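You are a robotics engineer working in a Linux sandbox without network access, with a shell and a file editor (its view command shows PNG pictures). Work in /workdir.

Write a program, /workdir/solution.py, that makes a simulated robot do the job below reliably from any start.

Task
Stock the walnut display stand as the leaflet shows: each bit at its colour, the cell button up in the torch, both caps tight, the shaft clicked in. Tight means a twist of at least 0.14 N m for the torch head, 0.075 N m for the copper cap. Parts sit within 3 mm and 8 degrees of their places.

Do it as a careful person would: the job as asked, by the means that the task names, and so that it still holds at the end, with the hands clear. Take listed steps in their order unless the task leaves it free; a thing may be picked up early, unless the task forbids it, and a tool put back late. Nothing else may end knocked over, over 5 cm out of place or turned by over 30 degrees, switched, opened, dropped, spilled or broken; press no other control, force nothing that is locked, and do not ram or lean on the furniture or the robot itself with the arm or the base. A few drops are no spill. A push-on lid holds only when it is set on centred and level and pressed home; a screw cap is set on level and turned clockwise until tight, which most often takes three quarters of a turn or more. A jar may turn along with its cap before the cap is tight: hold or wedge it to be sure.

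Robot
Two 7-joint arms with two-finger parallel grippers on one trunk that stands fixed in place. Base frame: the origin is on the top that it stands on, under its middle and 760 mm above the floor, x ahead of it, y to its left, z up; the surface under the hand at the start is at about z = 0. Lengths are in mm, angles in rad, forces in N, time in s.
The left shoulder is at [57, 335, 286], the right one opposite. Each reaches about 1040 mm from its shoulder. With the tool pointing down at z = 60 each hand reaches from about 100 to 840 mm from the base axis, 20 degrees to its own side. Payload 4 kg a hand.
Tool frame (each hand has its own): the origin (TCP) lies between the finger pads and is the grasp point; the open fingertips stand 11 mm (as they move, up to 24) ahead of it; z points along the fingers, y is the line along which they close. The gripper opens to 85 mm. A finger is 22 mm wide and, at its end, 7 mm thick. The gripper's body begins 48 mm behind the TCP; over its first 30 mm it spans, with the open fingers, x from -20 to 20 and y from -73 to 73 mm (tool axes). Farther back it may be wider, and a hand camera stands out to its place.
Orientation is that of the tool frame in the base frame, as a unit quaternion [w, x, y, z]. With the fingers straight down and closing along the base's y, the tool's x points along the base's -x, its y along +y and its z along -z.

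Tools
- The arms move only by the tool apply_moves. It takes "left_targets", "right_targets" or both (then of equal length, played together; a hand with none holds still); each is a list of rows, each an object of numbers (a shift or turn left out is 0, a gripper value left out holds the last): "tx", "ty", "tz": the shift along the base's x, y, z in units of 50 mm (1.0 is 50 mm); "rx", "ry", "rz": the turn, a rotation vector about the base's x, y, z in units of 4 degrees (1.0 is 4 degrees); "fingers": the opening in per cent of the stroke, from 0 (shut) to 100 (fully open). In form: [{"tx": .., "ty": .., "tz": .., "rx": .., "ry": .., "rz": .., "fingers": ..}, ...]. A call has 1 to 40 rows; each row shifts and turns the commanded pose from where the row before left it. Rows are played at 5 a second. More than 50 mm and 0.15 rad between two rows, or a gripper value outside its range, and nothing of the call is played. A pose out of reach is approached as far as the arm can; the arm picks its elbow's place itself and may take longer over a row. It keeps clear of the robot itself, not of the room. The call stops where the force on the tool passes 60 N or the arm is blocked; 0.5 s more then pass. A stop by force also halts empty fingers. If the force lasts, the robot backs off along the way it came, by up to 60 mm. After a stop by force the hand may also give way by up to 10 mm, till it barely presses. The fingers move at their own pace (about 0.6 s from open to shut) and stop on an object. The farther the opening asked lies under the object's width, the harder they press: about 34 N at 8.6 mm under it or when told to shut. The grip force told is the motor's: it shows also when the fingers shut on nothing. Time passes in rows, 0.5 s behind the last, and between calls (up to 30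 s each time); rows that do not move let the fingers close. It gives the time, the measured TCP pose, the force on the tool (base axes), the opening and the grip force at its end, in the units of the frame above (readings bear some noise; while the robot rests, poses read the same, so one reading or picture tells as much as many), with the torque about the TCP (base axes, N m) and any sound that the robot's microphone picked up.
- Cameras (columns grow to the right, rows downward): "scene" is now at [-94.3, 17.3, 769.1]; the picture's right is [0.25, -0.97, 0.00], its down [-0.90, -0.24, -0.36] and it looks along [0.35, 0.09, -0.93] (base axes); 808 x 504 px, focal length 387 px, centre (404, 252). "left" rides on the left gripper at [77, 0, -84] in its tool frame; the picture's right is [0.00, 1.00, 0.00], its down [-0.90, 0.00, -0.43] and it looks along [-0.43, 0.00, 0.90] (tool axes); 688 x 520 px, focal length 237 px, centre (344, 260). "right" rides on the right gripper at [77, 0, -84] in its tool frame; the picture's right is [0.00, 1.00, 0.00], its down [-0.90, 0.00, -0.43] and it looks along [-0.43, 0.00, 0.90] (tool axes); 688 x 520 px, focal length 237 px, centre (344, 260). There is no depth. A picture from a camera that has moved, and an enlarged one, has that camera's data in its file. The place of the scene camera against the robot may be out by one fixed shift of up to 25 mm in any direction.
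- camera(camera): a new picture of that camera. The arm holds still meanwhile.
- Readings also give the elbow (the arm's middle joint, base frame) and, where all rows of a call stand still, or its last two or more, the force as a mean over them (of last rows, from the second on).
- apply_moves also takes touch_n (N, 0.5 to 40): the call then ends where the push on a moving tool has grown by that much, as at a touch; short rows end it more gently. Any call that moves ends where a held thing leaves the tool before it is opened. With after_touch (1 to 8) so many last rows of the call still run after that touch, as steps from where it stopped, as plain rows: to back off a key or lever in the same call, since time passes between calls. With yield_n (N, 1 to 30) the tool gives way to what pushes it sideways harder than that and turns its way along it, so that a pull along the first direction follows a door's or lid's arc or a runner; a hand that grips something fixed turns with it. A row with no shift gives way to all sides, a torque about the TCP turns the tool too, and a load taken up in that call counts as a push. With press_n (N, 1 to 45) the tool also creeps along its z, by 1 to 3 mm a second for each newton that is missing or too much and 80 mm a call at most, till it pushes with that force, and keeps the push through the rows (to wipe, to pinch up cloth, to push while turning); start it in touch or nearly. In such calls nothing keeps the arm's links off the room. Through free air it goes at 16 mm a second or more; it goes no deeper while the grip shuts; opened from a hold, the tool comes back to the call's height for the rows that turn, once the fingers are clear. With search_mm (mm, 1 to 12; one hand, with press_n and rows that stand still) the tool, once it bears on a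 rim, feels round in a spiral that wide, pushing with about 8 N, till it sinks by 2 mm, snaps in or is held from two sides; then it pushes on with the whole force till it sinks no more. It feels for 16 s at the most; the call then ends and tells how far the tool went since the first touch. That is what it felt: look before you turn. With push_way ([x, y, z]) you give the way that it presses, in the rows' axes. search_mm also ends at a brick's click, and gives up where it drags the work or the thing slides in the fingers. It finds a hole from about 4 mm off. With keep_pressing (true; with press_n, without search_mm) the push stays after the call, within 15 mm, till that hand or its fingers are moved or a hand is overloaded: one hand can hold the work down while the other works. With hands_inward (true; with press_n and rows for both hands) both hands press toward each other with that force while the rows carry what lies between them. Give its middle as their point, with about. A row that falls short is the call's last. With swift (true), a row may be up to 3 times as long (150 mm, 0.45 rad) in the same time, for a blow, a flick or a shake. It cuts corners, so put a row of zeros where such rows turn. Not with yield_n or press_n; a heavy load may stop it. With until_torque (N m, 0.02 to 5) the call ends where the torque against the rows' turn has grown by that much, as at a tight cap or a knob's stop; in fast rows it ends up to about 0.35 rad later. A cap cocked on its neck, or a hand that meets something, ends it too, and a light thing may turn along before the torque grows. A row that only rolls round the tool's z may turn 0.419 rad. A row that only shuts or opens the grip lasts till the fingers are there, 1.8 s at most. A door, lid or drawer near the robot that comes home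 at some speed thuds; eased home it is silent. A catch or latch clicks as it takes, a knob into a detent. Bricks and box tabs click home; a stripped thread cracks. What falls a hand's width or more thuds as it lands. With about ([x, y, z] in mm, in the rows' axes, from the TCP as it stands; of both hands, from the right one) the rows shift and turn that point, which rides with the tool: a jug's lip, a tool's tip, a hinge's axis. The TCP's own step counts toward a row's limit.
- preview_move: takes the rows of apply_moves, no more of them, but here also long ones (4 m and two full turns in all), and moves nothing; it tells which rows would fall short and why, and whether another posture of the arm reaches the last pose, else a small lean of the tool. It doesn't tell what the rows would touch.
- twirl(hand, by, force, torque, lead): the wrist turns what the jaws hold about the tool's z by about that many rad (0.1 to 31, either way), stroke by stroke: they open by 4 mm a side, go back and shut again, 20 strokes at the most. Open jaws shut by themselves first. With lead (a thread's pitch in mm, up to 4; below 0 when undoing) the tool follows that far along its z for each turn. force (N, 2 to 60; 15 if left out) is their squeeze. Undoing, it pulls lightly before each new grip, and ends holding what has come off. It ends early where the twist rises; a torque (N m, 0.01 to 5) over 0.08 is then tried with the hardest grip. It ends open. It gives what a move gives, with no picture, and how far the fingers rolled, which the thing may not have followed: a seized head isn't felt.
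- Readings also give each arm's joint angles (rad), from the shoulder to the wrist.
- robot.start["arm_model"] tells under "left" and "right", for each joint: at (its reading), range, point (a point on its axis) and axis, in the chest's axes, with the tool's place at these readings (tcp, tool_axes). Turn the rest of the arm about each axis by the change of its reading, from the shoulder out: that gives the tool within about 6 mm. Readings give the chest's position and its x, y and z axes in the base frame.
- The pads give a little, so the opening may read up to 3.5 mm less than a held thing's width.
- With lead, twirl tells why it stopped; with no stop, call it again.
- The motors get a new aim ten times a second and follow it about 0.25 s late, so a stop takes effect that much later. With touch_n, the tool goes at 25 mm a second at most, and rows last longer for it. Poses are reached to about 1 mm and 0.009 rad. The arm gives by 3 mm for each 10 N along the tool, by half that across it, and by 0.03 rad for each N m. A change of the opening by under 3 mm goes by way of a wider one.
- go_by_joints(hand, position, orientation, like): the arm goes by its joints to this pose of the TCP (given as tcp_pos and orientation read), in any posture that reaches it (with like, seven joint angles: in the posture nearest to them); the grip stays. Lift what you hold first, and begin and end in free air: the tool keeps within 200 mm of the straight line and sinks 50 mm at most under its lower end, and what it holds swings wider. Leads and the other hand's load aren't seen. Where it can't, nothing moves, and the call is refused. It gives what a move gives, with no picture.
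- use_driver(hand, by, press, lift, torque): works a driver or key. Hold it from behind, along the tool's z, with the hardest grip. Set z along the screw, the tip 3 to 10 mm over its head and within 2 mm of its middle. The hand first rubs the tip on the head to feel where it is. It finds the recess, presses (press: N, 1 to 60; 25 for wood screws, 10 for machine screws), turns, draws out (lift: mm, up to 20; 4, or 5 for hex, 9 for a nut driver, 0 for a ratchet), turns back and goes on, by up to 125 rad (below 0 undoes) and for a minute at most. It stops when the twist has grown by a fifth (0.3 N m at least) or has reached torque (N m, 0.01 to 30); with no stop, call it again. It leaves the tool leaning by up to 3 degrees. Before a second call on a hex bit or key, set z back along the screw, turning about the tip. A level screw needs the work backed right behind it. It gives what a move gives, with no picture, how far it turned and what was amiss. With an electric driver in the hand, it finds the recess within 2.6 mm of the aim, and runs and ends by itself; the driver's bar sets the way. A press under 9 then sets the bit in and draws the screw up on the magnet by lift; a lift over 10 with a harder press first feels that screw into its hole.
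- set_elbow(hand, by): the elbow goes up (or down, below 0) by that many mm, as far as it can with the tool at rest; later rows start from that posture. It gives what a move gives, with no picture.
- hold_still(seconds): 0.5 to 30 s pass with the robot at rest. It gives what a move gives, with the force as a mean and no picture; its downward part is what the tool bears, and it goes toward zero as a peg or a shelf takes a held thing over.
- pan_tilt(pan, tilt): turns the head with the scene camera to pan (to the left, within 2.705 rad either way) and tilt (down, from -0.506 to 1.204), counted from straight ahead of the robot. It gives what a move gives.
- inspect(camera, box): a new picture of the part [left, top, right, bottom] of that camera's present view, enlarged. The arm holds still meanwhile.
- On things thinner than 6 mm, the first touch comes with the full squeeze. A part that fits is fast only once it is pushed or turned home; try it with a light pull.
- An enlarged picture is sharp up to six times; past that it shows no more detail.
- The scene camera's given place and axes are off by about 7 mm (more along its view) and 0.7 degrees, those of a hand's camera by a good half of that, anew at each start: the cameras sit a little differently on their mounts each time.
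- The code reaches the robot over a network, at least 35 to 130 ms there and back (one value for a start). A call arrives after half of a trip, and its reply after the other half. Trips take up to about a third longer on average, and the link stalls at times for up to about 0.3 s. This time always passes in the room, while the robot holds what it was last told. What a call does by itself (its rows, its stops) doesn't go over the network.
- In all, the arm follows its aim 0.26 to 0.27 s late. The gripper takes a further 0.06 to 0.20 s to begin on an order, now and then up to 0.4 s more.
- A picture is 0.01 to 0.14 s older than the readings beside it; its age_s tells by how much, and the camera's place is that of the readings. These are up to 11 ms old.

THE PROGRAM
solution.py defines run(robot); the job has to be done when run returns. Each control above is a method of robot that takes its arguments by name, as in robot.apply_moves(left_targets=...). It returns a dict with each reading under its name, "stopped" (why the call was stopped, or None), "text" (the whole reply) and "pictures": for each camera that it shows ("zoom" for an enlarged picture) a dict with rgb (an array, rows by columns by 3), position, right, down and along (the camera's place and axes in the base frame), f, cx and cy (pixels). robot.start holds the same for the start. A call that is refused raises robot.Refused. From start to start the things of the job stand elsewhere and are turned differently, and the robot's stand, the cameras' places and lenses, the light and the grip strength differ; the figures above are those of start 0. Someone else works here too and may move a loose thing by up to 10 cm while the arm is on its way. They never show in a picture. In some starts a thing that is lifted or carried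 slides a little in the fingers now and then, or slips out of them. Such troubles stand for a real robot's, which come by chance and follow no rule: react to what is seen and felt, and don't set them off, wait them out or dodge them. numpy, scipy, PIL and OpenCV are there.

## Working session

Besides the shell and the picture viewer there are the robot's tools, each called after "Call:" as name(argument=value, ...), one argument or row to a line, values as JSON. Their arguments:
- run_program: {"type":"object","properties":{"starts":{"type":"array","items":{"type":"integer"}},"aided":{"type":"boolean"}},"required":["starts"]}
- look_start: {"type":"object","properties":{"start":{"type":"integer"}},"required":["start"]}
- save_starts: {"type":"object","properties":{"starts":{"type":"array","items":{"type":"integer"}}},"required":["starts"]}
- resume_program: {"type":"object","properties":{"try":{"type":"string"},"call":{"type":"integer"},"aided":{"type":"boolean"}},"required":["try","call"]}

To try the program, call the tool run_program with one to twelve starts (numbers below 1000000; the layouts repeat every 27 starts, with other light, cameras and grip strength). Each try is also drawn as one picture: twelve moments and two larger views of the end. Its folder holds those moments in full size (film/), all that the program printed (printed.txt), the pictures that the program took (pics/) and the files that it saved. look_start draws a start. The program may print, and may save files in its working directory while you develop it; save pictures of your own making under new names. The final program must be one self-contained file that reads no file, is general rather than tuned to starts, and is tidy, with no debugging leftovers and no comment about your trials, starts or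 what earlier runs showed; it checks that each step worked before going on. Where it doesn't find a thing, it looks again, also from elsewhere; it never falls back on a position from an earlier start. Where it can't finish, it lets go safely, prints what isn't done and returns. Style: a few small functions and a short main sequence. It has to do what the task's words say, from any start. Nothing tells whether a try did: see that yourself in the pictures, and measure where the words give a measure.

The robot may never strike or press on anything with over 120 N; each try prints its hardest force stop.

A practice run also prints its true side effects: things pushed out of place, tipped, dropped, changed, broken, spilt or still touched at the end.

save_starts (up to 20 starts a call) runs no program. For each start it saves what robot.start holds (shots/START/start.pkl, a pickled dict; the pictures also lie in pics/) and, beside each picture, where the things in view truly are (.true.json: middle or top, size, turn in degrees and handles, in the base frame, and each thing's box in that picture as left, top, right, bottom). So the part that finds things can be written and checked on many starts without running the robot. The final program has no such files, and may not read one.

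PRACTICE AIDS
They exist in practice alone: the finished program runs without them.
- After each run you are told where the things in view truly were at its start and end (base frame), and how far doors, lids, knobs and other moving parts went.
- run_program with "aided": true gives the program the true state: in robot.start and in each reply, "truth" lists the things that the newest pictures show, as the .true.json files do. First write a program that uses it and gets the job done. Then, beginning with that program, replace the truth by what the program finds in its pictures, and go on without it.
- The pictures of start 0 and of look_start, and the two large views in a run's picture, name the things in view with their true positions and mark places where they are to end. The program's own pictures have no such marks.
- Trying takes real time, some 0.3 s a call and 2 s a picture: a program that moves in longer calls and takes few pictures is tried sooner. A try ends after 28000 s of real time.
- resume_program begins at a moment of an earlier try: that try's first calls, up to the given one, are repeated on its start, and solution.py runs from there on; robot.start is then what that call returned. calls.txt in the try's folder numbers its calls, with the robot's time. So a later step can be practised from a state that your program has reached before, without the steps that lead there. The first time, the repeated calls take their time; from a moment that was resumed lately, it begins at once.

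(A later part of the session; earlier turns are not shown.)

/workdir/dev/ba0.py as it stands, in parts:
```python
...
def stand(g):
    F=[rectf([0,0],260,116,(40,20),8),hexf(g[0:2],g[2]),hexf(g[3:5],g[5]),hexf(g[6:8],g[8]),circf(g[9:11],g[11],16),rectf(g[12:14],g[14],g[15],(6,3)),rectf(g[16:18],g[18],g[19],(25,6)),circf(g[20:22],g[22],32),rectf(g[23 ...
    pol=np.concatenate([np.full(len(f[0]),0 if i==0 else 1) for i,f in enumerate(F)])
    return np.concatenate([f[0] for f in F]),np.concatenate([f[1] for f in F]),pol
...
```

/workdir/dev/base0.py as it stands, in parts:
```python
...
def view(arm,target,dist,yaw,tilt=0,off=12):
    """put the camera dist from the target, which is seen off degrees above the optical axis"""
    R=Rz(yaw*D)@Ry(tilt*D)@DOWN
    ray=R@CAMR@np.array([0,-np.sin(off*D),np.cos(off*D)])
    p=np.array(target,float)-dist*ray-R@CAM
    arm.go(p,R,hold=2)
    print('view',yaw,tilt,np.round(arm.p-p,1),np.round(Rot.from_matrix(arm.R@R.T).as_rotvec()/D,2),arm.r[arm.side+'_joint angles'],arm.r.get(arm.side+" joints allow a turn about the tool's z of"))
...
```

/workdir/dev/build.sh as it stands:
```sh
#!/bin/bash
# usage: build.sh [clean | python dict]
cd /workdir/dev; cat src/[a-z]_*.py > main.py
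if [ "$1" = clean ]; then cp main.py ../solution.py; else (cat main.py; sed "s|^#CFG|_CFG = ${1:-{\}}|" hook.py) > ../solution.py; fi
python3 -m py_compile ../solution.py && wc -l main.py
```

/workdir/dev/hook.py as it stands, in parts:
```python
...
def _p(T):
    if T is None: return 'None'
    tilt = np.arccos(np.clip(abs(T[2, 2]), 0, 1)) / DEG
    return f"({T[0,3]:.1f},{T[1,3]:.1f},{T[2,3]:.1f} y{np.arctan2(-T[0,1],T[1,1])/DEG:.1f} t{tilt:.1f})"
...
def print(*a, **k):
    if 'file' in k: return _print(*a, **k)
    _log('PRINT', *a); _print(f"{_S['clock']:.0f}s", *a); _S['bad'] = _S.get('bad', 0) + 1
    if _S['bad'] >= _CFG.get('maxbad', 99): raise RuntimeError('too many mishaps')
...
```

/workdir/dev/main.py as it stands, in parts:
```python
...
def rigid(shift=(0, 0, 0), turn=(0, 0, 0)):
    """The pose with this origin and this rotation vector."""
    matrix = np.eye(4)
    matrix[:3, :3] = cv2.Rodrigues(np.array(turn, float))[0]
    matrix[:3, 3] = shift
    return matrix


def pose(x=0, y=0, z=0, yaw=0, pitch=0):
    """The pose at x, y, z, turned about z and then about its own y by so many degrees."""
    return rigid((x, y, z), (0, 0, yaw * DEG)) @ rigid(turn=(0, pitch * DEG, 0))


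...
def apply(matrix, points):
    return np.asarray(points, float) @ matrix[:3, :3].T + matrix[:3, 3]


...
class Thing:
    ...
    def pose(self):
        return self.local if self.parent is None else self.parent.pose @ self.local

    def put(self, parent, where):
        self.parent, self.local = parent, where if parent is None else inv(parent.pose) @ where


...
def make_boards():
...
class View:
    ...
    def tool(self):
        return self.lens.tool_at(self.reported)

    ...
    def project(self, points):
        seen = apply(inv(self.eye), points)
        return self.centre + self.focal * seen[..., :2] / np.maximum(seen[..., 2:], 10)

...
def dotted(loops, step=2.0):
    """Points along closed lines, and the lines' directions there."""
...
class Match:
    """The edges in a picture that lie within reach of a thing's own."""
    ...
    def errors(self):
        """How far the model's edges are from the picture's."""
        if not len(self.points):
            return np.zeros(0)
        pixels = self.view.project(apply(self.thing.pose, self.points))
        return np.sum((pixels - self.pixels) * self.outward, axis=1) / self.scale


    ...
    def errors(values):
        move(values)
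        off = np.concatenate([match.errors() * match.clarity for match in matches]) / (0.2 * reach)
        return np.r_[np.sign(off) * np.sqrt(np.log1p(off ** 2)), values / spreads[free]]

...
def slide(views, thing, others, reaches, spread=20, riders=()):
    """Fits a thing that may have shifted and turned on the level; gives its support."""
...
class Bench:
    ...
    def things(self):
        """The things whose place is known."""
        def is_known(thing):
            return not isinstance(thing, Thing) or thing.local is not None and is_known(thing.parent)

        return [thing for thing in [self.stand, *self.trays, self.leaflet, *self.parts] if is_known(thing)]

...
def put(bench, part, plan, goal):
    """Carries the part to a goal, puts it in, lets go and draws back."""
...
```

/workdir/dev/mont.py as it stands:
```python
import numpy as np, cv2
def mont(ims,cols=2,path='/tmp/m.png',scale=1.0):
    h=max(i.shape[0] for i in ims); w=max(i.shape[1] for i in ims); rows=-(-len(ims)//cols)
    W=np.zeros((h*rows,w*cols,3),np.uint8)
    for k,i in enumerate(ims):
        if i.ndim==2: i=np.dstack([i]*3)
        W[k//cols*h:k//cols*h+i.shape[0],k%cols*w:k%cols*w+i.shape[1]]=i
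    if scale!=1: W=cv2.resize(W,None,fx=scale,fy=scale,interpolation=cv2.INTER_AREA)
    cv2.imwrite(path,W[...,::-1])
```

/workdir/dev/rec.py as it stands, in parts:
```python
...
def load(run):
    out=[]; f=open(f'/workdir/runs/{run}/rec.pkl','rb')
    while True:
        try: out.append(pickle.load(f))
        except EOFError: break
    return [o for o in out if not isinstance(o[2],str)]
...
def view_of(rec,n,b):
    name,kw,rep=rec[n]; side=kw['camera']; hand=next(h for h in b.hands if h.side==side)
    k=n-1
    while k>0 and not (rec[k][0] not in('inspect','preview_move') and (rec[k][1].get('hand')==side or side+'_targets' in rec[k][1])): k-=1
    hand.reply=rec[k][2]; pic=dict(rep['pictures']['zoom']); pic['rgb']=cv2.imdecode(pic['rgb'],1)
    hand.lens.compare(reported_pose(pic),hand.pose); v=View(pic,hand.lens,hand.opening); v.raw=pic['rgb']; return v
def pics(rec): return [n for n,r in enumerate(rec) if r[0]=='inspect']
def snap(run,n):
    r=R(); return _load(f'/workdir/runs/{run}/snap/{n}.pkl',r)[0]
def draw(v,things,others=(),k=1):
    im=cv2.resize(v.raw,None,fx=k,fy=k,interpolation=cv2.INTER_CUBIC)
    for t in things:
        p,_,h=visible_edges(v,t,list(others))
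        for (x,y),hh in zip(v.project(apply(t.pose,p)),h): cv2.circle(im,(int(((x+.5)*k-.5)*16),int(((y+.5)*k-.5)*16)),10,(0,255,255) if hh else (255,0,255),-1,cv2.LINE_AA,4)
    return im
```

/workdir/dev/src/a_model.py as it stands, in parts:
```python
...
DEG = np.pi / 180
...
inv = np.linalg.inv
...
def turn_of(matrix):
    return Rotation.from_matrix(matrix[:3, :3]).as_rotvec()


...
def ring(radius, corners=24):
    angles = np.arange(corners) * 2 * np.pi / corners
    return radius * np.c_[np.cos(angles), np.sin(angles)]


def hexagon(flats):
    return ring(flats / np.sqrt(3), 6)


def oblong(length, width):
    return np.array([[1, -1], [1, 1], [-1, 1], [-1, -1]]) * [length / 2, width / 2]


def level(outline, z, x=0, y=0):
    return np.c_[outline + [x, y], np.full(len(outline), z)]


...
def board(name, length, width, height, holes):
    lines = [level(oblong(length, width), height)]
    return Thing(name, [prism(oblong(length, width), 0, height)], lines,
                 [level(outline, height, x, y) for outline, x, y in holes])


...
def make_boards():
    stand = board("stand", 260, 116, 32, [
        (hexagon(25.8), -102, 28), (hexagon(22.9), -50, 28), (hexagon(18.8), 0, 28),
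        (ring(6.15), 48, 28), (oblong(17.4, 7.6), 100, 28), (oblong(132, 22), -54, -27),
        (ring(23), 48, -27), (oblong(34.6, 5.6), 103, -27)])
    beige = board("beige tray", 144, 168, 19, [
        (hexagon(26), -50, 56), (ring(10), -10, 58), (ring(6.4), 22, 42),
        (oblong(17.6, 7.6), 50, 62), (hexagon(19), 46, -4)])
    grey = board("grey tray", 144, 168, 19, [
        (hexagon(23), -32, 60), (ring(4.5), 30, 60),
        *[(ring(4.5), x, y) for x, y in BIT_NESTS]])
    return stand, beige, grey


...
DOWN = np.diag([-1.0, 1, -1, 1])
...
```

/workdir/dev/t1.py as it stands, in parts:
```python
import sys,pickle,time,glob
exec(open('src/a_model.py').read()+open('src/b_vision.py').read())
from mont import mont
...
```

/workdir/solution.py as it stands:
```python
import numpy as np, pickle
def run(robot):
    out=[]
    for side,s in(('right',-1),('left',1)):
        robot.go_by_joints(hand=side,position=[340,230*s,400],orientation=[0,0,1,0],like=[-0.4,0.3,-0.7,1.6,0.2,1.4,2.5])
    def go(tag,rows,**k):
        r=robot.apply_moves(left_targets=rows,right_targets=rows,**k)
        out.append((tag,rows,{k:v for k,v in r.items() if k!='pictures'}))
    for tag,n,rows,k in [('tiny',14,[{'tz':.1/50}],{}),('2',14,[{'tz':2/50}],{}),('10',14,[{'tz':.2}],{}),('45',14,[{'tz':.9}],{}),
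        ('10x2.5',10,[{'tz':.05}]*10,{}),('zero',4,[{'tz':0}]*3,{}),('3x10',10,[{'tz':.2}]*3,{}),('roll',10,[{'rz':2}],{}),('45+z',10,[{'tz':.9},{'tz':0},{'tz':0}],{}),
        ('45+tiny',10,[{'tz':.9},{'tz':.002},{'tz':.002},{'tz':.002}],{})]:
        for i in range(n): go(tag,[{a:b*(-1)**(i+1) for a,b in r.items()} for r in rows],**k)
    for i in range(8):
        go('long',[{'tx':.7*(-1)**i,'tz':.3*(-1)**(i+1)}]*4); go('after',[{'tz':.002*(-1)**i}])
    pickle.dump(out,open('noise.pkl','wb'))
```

```bash
cd /workdir && python3 - <<'E'
import pickle,numpy as np,itertools,glob
np.set_printoptions(suppress=True,linewidth=250,precision=1)
o=pickle.load(open(sorted(glob.glob('runs/*/noise.pkl'))[-1],'rb'))
for side,s in(('right',-1),('left',1)):
    cmd=np.array([340,230.*s,400]); E=[]
    for tag,rows,r in o:
        cmd=cmd+np.array([[x.get(k,0)*50 for k in('tx','ty','tz')] for x in rows]).sum(0); E.append(('long' if tag=='after' else tag,r[side+'_tcp_pos']-cmd))
    for tag,g in itertools.groupby(E,key=lambda e:e[0]):
        g=np.array([e[1] for e in g]); print(side,tag,'dsd',np.round(np.diff(g,axis=0).std(0),2).tolist(),'x',g[:,0],'y',g[:,1])
E
```

```text
right tiny dsd [0.2, 0.31, 0.56] x [-0.1 -0.2 -0.2 -0.2 -0.2  0.5  0.3  0.3  0.2  0.2  0.2  0.2  0.2  0.2] y [-0.2  0.8  0.7  0.7  0.6  0.2  0.5  0.5  0.4  0.4  0.4  0.4  0.4  0.4]
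right 2 dsd [0.41, 0.59, 0.46] x [ 0.2 -0.3 -0.3 -0.4 -0.4  0.  -0.2 -0.1  0.9  0.1  0.2  0.  -0.2 -0.1] y [-0.7  0.5  0.4  0.3  0.4 -0.8  0.4  0.3  0.6  0.4  0.2  0.2  0.1  0.3]
right 10 dsd [0.64, 0.47, 0.64] x [ 0.2 -0.8  0.1 -0.1 -0.1 -0.6  0.5  0.3 -0.5  0.  -0.6  0.  -0.1 -0.7] y [-0.8 -1.4 -0.5  0.7  0.5  0.4  0.7  0.6  0.5  0.4  0.4  0.3  0.3 -0.1]
right 45 dsd [1.14, 1.11, 0.86] x [-2.  -0.3  0.1 -2.1 -2.5 -3.  -3.5 -2.2 -1.7 -0.9 -0.6 -1.7 -2.3 -0.2] y [ 0.8 -1.  -0.9 -0.7  0.8  0.8 -1.  -0.9 -0.2 -1.   0.7 -0.8 -1.2 -0.2]
right 10x2.5 dsd [0.67, 0.71, 0.54] x [-0.4 -0.1 -0.3 -0.7 -0.4 -1.1  0.1  0.5  0.1 -1.1] y [ 0.   0.1  1.  -0.3  0.   0.8 -0.2 -0.5 -0.1 -0.1]
right zero dsd [0.0, 0.0, 0.0] x [-1.1 -1.1 -1.1 -1.1] y [0. 0. 0. 0.]
right 3x10 dsd [0.44, 1.05, 0.81] x [-0.8 -0.6  0.3 -0.2 -0.2  0.  -0.7 -0.3 -0.3 -0.1] y [-0.1 -0.1  1.1 -0.2  0.5 -0.8  1.2  0.4  0.7  1. ]
right roll dsd [0.48, 0.36, 0.16] x [-0.1  0.  -0.1  0.   0.2  0.3  0.2  0.3 -0.7  0.3] y [ 1.   0.3  0.3  0.2  0.2  0.   0.  -0.1 -0.7 -0.1]
right 45+z dsd [0.93, 0.49, 1.13] x [-0.2 -0.7 -0.4  0.9  0.4  0.9  1.7  0.4  1.8  0.8] y [-1.2 -1.6 -0.5 -0.3 -0.4 -0.9 -1.  -1.3 -1.4 -0.8]
right 45+tiny dsd [0.73, 0.54, 0.47] x [ 0.6 -0.7  0.1  0.6  0.  -0.8 -0.2  0.2  0.9  0.5] y [-0.7 -0.2 -0.4 -0.4  0.5  0.7 -0.4 -0.3  0.3  0.6]
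right long dsd [1.05, 0.76, 1.06] x [-0.8 -1.3 -0.7 -0.7  1.5  0.6  0.9  1.  -1.6 -0.8  0.6  0.6 -0.1 -0.6 -0.9 -0.7] y [ 0.3  0.2  0.5  0.6 -1.1 -0.5  0.1  0.1 -0.9 -0.6  1.1  0.9  0.6  0.3  1.2  1.3]
left tiny dsd [0.03, 0.05, 0.1] x [0.1 0.1 0.1 0.1 0.1 0.1 0.1 0.1 0.1 0.1 0.1 0.1 0.1 0.2] y [0.5 0.4 0.4 0.4 0.4 0.4 0.4 0.4 0.4 0.5 0.4 0.4 0.4 0.4]
left 2 dsd [0.21, 0.23, 0.29] x [-0.7 -0.8 -0.2 -0.3 -0.3 -0.4 -0.3 -0.2 -0.4 -0.1 -0.1 -0.3 -0.1  0. ] y [ 0.1  0.   0.   0.2  0.1  0.  -0.1  0.   0.1  0.1 -0.3  0.2 -0.2  0. ]
left 10 dsd [0.66, 0.43, 0.43] x [ 0.7  0.9  0.9 -0.3  0.   0.7  0.   0.4  0.3 -0.5  0.4  0.3  0.6 -0.6] y [ 0.3  0.3  0.2 -0.2 -0.2  0.3 -0.3  0.   0.6 -0.4  0.   0.1 -0.1 -0.1]
left 45 dsd [0.69, 1.35, 0.8] x [ 0.4  0.4  0.4  0.9  0.5  0.9  0.8  1.2  0.  -1.1 -0.6 -0.5 -1.7 -0.6] y [-0.6  1.   0.1 -0.5 -0.2 -2.9 -0.2  0.2 -0.3 -1.6 -1.9 -0.2  0.  -0.2]
left 10x2.5 dsd [0.57, 0.39, 0.53] x [ 0.3  0.4 -0.4  0.6  0.   0.7  0.4  0.4 -0.2 -0.4] y [ 0.2  0.  -0.4  0.  -0.2  0.5  0.3  0.5  0.  -0.4]
left zero dsd [0.0, 0.0, 0.0] x [-0.4 -0.4 -0.4 -0.4] y [-0.4 -0.4 -0.4 -0.4]
left 3x10 dsd [0.83, 0.52, 0.66] x [-0.4  0.3 -0.7  0.4  0.5  0.3 -0.9 -1.  -0.1 -1.2] y [-0.5 -0.3 -0.5 -0.1  0.1  1.1  0.1 -0.1  0.3  0.4]
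left roll dsd [0.51, 0.41, 0.39] x [-1.1 -0.6 -0.8  0.2 -0.1 -0.6  0.2  0.2  0.6  0.3] y [ 0.3  0.5  0.4  0.7  0.   0.5  0.3  0.3 -0.3  0.2]
left 45+z dsd [1.47, 0.91, 0.69] x [-2.1 -1.5  0.   2.   1.7  1.8  0.7 -0.9  2.4  3.7] y [0.1 1.5 1.8 1.4 2.9 1.5 1.4 1.7 1.1 0.3]
left 45+tiny dsd [0.85, 0.67, 0.82] x [ 1.6  0.1 -0.4  0.  -1.3 -0.6  0.5  0.2  0.6 -0.1] y [-0.4  0.4  0.9  0.  -0.1  0.4  0.5  0.6 -0.3  0.9]
left long dsd [0.83, 0.6, 0.67] x [ 0.4  0.3 -0.2  0.7  0.5  0.4  0.9 -0.1  0.6  0.5  1.6  0.8  2.3  0.5  0.7  0.4] y [-0.4 -0.4 -0.9 -1.   0.3  0.4  1.2  0.6  0.3  0.3 -0.6 -0.9 -1.7 -0.8 -0.8 -0.8]
```

```bash
cd /workdir
dev/build.sh; cd dev; cat > a.py <<'E'
exec(open('rec.py').read())
rec=load('012_start0'); b=snap('012_start0',102); ims=[]
cell=b.parts[3]; cap=b.parts[2]
for n,p,T in((36,cell,pose(477,-236)),(109,cell,pose(477,-236)),(127,cell,pose(477,-236)),(78,cap,pose(247,-289.6,0,-11)),(56,b.parts[0],None),(49,b.parts[0],0)):
    v=view_of(rec,n,b)
    if T is None: p=snap('012_start0',56).parts[0]
    elif T is 0: p=b.stand
    else: p.put(None,T)
    ims.append(draw(v,[p]))
mont(ims,3,scale=.8)
E
python3 a.py 2>&1 | tail -3
```

```text
1320 main.py
/workdir/dev/a.py:7: SyntaxWarning: "is" with 'int' literal. Did you mean "=="?
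  elif T is 0: p=b.stand
```

View /tmp/m.png

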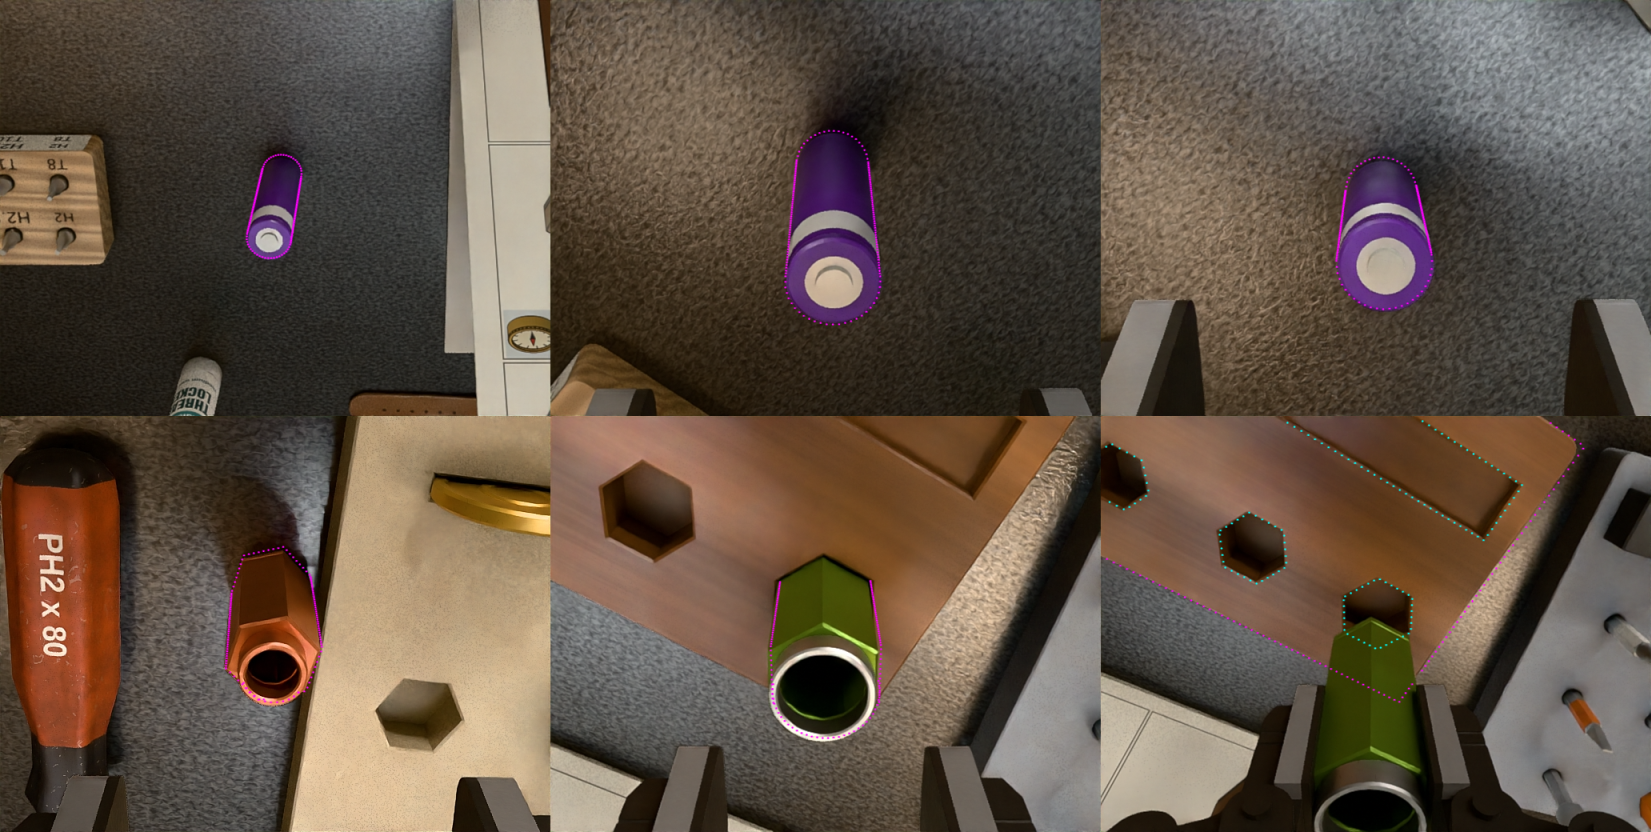

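```bash
cd /workdir/dev; cat > a.py <<'E'
exec(open('rec.py').read())
rec=load('012_start0'); b=snap('012_start0',36); ims=[]
st=b.stand
for n,c in((56,(-50,28)),(69,(0,28)),(97,(48,28)),(102,(48,28)),(102,(48,-27)),(13,(100,28)),(13,(103,-27)),(97,(-5,-27))):
    v=view_of(rec,n,b); x,y=v.project(apply(st.pose,[*c,32])); s=v.focal/norm(v.eye[:3,3]-apply(st.pose,[*c,32])); k=400/(s*(50 if c[1]<0 else 32))
    im=draw(v,[st],k=k); M=np.float32([[1,0,200-x*k],[0,1,200-y*k]]); ims.append(cv2.convertScaleAbs(cv2.warpAffine(im,M,(400,400)),alpha=1.4))
mont(ims,4)
E
python3 a.py 2>&1 | tail -3
```

```text
(no output)
```

View /tmp/m.png

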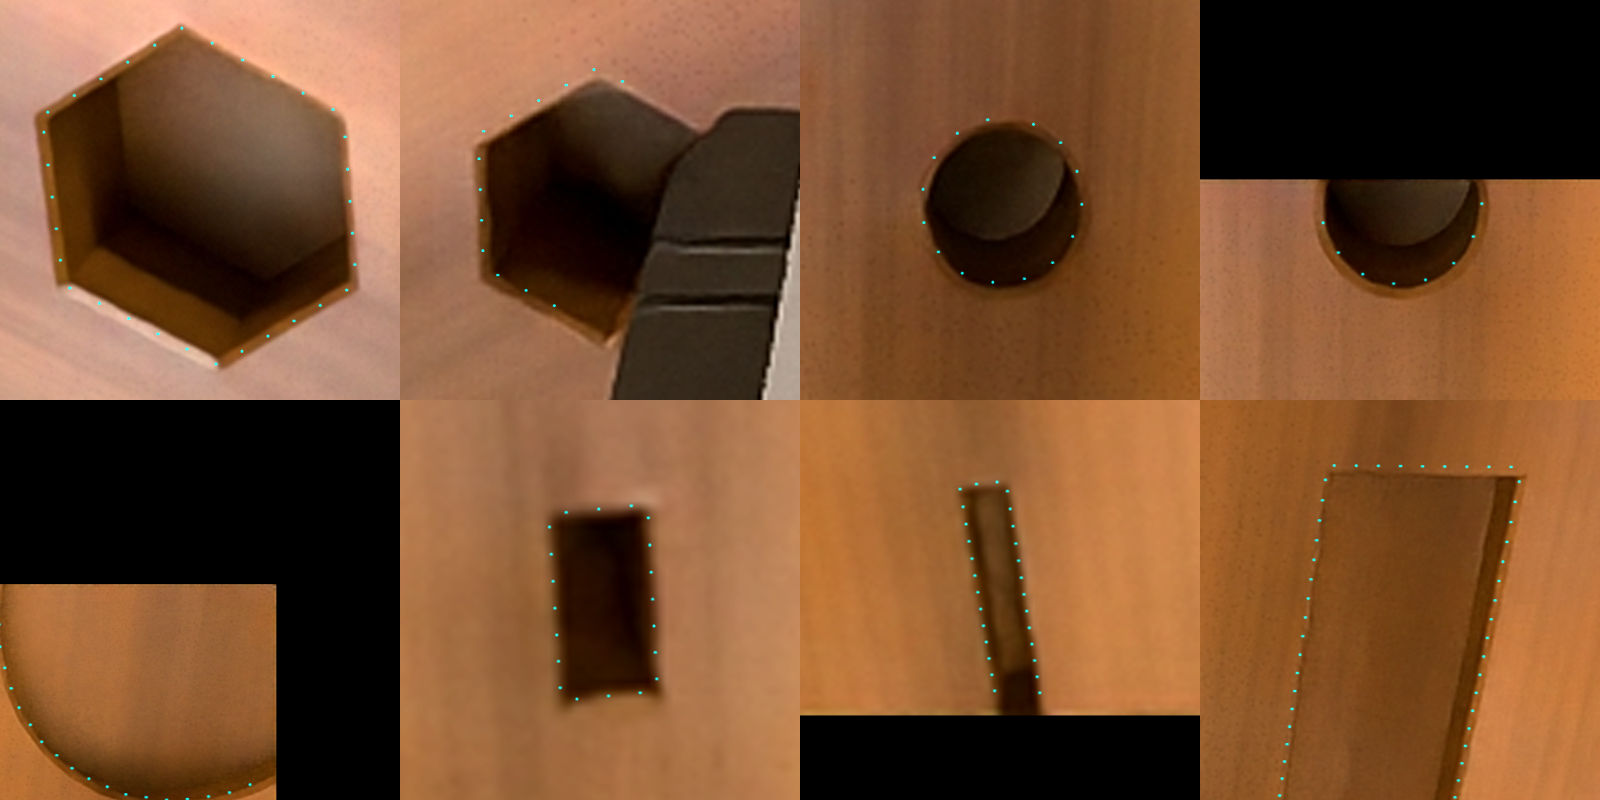

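```bash
cd /workdir/dev; cat > fitmodel.py <<'E'
exec(open('rec.py').read())
from scipy.spatial import cKDTree
# usage: fitmodel.py boardindex run:snap:pic,pic ...   (calibration pictures share a pose, listed ones are free)
which=int(sys.argv[1]); sets=[]
for a in sys.argv[2:]:
    run,sn,ps=a.split(':'); rec=load(run); b=snap(run,int(sn))
    for h in b.hands: h.lens.biases=[]
    V={n:view_of(rec,n,b) for n in pics(rec)}
    cal=pics(rec)[:8]; free=[int(x) for x in ps.split(',') if x]
    T=[b.stand,*b.trays][which]; new=make_boards()
    for o,n in zip([b.stand,*b.trays],new): o.holes,o.lines=n.holes,n.lines
    sets.append((b,T,[V[n] for n in cal] if which==0 else [],[(V[n],snap(run,max(int(f[:-4]) for f in _os.listdir(f'/workdir/runs/{run}/snap') if int(f[:-4])<n or int(f[:-4])==int(sn)))) for n in free]))
T0=sets[0][1]; loops=T0.lines+T0.holes; D=[dotted([l],.3) for l in loops]; P=np.vstack([d[0] for d in D]); N=np.vstack([np.c_[d[1][:,1],-d[1][:,0],0*d[1][:,0]] for d in D]); K=np.concatenate([[k]*len(d[0]) for k,d in enumerate(D)]); tree=cKDTree(P)
items=[]; npar=len(loops)*4+2; 
for b,T,cal,free in sets:
    o=npar; npar+=12+3
    for v in cal: items.append((b,T,v,o,o+12,Match(v,T,[],1.2)))
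    for v,bb in free:
        k=T.pose; slide([v],T,bb.things()[1:],(3,1.5,1),4); items.append((b,T,v,o,npar,Match(v,T,[t for t in bb.things() if isinstance(t,Part)],1.2))); items[-1][-1].base=T.pose; npar+=3; T.local=k
base={id(T):T.pose for _,T,_,_ in sets}; L0={id(h.lens):h.lens.local for b,*_ in sets for h in b.hands}
for it in items: m=it[-1]; m.p0=m.points; m.i=tree.query(m.points)[1]
def f(x):
    r=[]; H=x[:len(loops)*4].reshape(-1,4)
    for b,T,v,o,q,m in items:
        j=o+6*[h.lens for h in b.hands].index(v.lens); v.lens.local=L0[id(v.lens)]@rigid(x[j:j+3],x[j+3:j+6]*DEG)
        T.local=getattr(m,'base',base[id(T)])@pose(x[q],x[q+1],0,x[q+2]); k=K[m.i]
        m.points=m.p0+np.c_[H[k,:2]+N[m.i,:2]*H[k,2:],np.where(k==0,x[len(loops)*4],x[len(loops)*4+1])]
        e=m.errors()*m.clarity*np.minimum(m.scale,3)/.4; r.append(np.sign(e)*np.sqrt(np.log1p(e**2)))
    w=np.full(npar,.3); w[:2]=100; w[len(loops)*4]=100
    if which: 
        for it in items: w[it[3]:it[3]+12]=100
    return np.concatenate(r+[x*w])
s=least_squares(f,np.zeros(npar),max_nfev=12); print(np.mean(f(np.zeros(npar))**2),np.mean(s.fun**2)); print(s.x[:len(loops)*4].reshape(-1,4),s.x[len(loops)*4:][:2])
for o in sorted({it[3] for it in items}): print(s.x[o:o+15])
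E
python3 fitmodel.py 0 012_start0:36:49,56,69,74,97,102; echo; python3 fitmodel.py 1 012_start0:36:33,34,35,43,78,87,91;echo;  python3 fitmodel.py 2 012_start0:36:34,61,25,28
```

```text
0.5948643261006681 0.4903559777929096
[[-0.    0.    0.01  0.01]
 [ 0.    0.03  0.08 -0.12]
 [ 0.05 -0.03  0.1  -0.12]
 [ 0.15 -0.04  0.12 -0.06]
 [ 0.29  0.03  0.07 -0.06]
 [ 0.23 -0.02  0.08 -0.03]
 [ 0.03 -0.01  0.1   0.07]
 [ 0.06  0.    0.2   0.12]
 [ 0.23 -0.05 -0.03  0.16]] [ 0.   -0.18]
[ 0.    0.15  0.03  0.04 -0.01  0.03  0.11  0.09 -0.06  0.02 -0.   -0.05 -0.25  0.02  0.04]

0.4226616089821007 0.16553389185815057
[[-0.    0.    0.06  0.17]
 [ 0.   -0.    0.   -0.  ]
 [ 0.14  0.01 -0.2  -0.06]
 [-0.   -0.   -0.    0.  ]
 [-0.   -0.   -0.   -0.  ]
 [ 0.05 -0.2  -0.37 -0.44]] [ 0.   -0.09]
[-0. -0.  0.  0.  0.  0.  0. -0.  0.  0. -0. -0. -0. -0. -0.]
Traceback (most recent call last):
  File "/workdir/dev/fitmodel.py", line 33, in <module>
    s=least_squares(f,np.zeros(npar),max_nfev=12); print(np.mean(f(np.zeros(npar))**2),np.mean(s.fun**2)); print(s.x[:len(loops)*4].reshape(-1,4),s.x[len(loops)*4:][:2])
  File "/workdir/dev/fitmodel.py", line 28, in f
    e=m.errors()*m.clarity*np.minimum(m.scale,3)/.4; r.append(np.sign(e)*np.sqrt(np.log1p(e**2)))
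                                      ^^^^^^^
AttributeError: 'Match' object has no attribute 'scale'
```

```bash
cd /workdir/dev; python3 - <<'E'
def sub(p,old,new):
    p='/workdir/dev/src/'+p; s=open(p).read(); assert s.count(old)==1,(p,old,s.count(old)); open(p,'w').write(s.replace(old,new))
sub('a_model.py',"[level(outline, height, x, y) for outline, x, y in holes])","[level(outline, height - CHAMFER, x, y) for outline, x, y in holes])")
sub('a_model.py',"GAP = 9 ","CHAMFER = 0.8           # round each hole\nGAP = 9 ")
sub('a_model.py','''(hexagon(25.8), -102, 28), (hexagon(22.9), -50, 28), (hexagon(18.8), 0, 28),
        (ring(6.15), 48, 28), (oblong(17.4, 7.6), 100, 28), (oblong(132, 22), -54, -27),
        (ring(23), 48, -27), (oblong(34.6, 5.6), 103, -27)])''','''(hexagon(25), -102, 28), (hexagon(22), -50, 28), (hexagon(18), 0, 28),
        (ring(6), 48, 28), (oblong(17, 7), 100, 28), (oblong(131, 21), -54, -27),
        (ring(22.5), 48, -27), (oblong(34.2, 5), 103, -27)])''')
E
./build.sh; sed -i 's/^for it in items: m=it/items=[i for i in items if len(i[-1].points)]\n&/' fitmodel.py;  python3 fitmodel.py 0 012_start0:36:49,56,69,74,97,102; python3 fitmodel.py 2 012_start0:36:34,61,25,28
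```

```text
1321 main.py
0.8780713821078152 0.48593961064799
[[-0.    0.   -0.03  0.  ]
 [-0.05  0.02  0.4   0.19]
 [ 0.   -0.01  0.33  0.31]
 [ 0.16  0.    0.24  0.28]
 [ 0.21  0.01  0.11  0.07]
 [ 0.12 -0.01  0.34  0.24]
 [ 0.08  0.02  0.37  0.44]
 [ 0.16  0.02  0.45  0.62]
 [ 0.31 -0.04  0.11  0.42]] [-0.    0.32]
[ 0.1   0.34  0.17  0.09 -0.05  0.06  0.19 -0.1  -0.13 -0.02 -0.03 -0.02 -0.24  0.01  0.  ]
0.3013891071593334 0.29291473735540857
[[ 0.    0.   -0.05 -0.04]
 [ 0.    0.   -0.    0.  ]
 [-0.    0.    0.    0.  ]
 [-0.06  0.04  0.04  0.03]
 [ 0.    0.   -0.   -0.  ]
 [-0.    0.   -0.    0.  ]
 [-0.   -0.02 -0.   -0.02]
 [ 0.   -0.    0.   -0.  ]
 [-0.01 -0.1  -0.   -0.1 ]] [0. 0.]
[-0.  0. -0. -0. -0. -0.  0.  0.  0.  0.  0.  0. -0.  0.  0.]
```

```bash
cd /workdir/dev; python3 - <<'E'
def sub(p,old,new):
    p='/workdir/dev/src/'+p; s=open(p).read(); assert s.count(old)==1,(p,old,s.count(old)); open(p,'w').write(s.replace(old,new))
sub('a_model.py',"[level(outline, height - CHAMFER, x, y) for outline, x, y in holes])","[level(outline, height - 0.4, x, y) for outline, x, y in holes])")
sub('a_model.py',"CHAMFER = 0.8           # round each hole\n","")
sub('a_model.py','''(hexagon(25), -102, 28), (hexagon(22), -50, 28), (hexagon(18), 0, 28),
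        (ring(6), 48, 28), (oblong(17, 7), 100, 28), (oblong(131, 21), -54, -27),
        (ring(22.5), 48, -27), (oblong(34.2, 5), 103, -27)])''','''(hexagon(25.6), -102, 28), (hexagon(22.6), -50, 28), (hexagon(18.6), 0, 28),
        (ring(6.15), 48, 28), (oblong(17.6, 7.5), 100, 28), (oblong(131.8, 21.8), -54, -27),
        (ring(23), 48, -27), (oblong(34.4, 5.7), 103, -27)])''')
sub('a_model.py','''(hexagon(26), -50, 56), (ring(10), -10, 58), (ring(6.4), 22, 42),
        (oblong(17.6, 7.6), 50, 62), (hexagon(19), 46, -4)])''','''(hexagon(25.4), -50, 56), (ring(9.8), -10, 58), (ring(6.2), 22, 42),
        (oblong(17.4, 7.4), 50, 62), (hexagon(18.3), 46, -4)])''')
sub('a_model.py','(hexagon(23), -32, 60)','(hexagon(22.4), -32, 60)')
E
./build.sh; cat > a.py <<'E'
exec(open('rec.py').read())
rec=load('012_start0'); b=snap('012_start0',36); b.stand.holes=make_boards()[0].holes
for h in b.hands: h.lens.biases=[]
V={n:view_of(rec,n,b) for n in pics(rec)}; st=b.stand; cal=pics(rec)[:8]+[33,34]
M=[Match(V[n],st,[],1.2) for n in cal]; L0=[h.lens.local for h in b.hands]; S0=st.pose
def f(x,use):
    st.local=S0@pose(x[0],x[1],x[19]*use[2],x[2]); r=[]
    for i,h in enumerate(b.hands): h.lens.local=L0[i]@rigid(x[3+6*i:6+6*i],x[6+6*i:9+6*i]*DEG)
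    for m in M:
        i=int(m.view.lens is b.hands[1].lens); s=apply(inv(m.view.eye),apply(st.pose,m.points)); u=s[:,:2]/s[:,2:]
        px=m.view.centre+m.view.focal*u*(1+use[0]*x[15+i]/100+use[1]*x[17+i]/100*np.sum(u**2,1,keepdims=True))
        e=np.sum((px-m.pixels)*m.outward,1)/m.scale*m.clarity/.2; r.append(np.sign(e)*np.sqrt(np.log1p(e**2)))
    return np.concatenate(r+[x*.2])
for use in((0,0,0),(1,0,0),(0,1,0),(1,1,0),(0,0,1),(1,1,1)):
    s=least_squares(f,np.zeros(20),args=(use,)); print(use,round(s.cost),s.x)
f(least_squares(f,np.zeros(20),args=((0,0,0),)).x,(0,0,0)); print(_p(st.pose)); k=st.pose
for n,sn in((49,36),(56,56),(69,56),(74,74),(97,74),(102,102),(120,102),(121,102)):
    o=[t for t in snap('012_start0',sn).parts if t.local is not None]
    p=b.parts[{49:0,69:1,97:2}.get(n,5)]
    if n in(49,69,97): p.parent=None; p.local=V[n].tool@pose(z={49:57,69:54.5,97:53}[n])@DOWN; o.append(p)
    print(n,round(slide([V[n]],st,o,(3,1.5,1),4),2),(st.pose-k)[:2,3],turn_of(st.pose@inv(k))[2]/DEG); st.local=k
E
python3 a.py
```

```text
1320 main.py
(0, 0, 0) 1324 [-0.16  0.02  0.05 -0.03  0.18  0.12  0.05 -0.    0.03  0.04  0.11  0.06  0.02  0.02 -0.07  0.    0.    0.    0.    0.  ]
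(1, 0, 0) 1317 [-0.16  0.03  0.07 -0.05  0.01  0.24  0.02  0.01  0.01 -0.15 -0.07  0.74 -0.02  0.07 -0.08 -0.07 -0.32  0.    0.    0.  ]
(0, 1, 0) 1323 [-0.16  0.02  0.05 -0.02  0.16  0.14  0.05 -0.01  0.03  0.04  0.12  0.05  0.03  0.02 -0.07 -0.    0.   -0.02  0.01  0.  ]
(1, 1, 0) 1317 [-0.16  0.03  0.07 -0.04 -0.01  0.25  0.01  0.    0.01 -0.14 -0.06  0.73 -0.02  0.07 -0.08 -0.07 -0.32 -0.02  0.01  0.  ]
(0, 0, 1) 1316 [-0.18  0.05  0.06 -0.02 -3.65  8.05  0.04  0.01  0.03  0.06 -3.75  7.99  0.02  0.03 -0.08  0.    0.    0.    0.   -8.8 ]
(1, 1, 1) 1310 [-0.18  0.05  0.09 -0.08 -3.75  7.9   0.01  0.03  0.01 -0.14 -3.83  8.54 -0.02  0.08 -0.09 -0.01 -0.32 -0.   -0.   -8.65]
(248.2,16.8,0.0 y-92.8 t0.0)
49 0.62 [-0.19 -0.14] 0.1577554896131487
56 0.58 [ 0.19 -0.23] 0.1659387085284452
69 0.62 [ 1.03 -0.28] 0.05771190688768562
74 0.62 [ 0.22 -0.31] -0.026317888145353394
97 0.74 [-0.19  0.66] 0.006791107394184152
102 0.64 [-0.01  0.59] -0.15830117313075692
120 0.56 [-0.02 -0.19] -0.00018460330558352242
121 0.6 [-0.01  0.06] 0.03493492059081373
```

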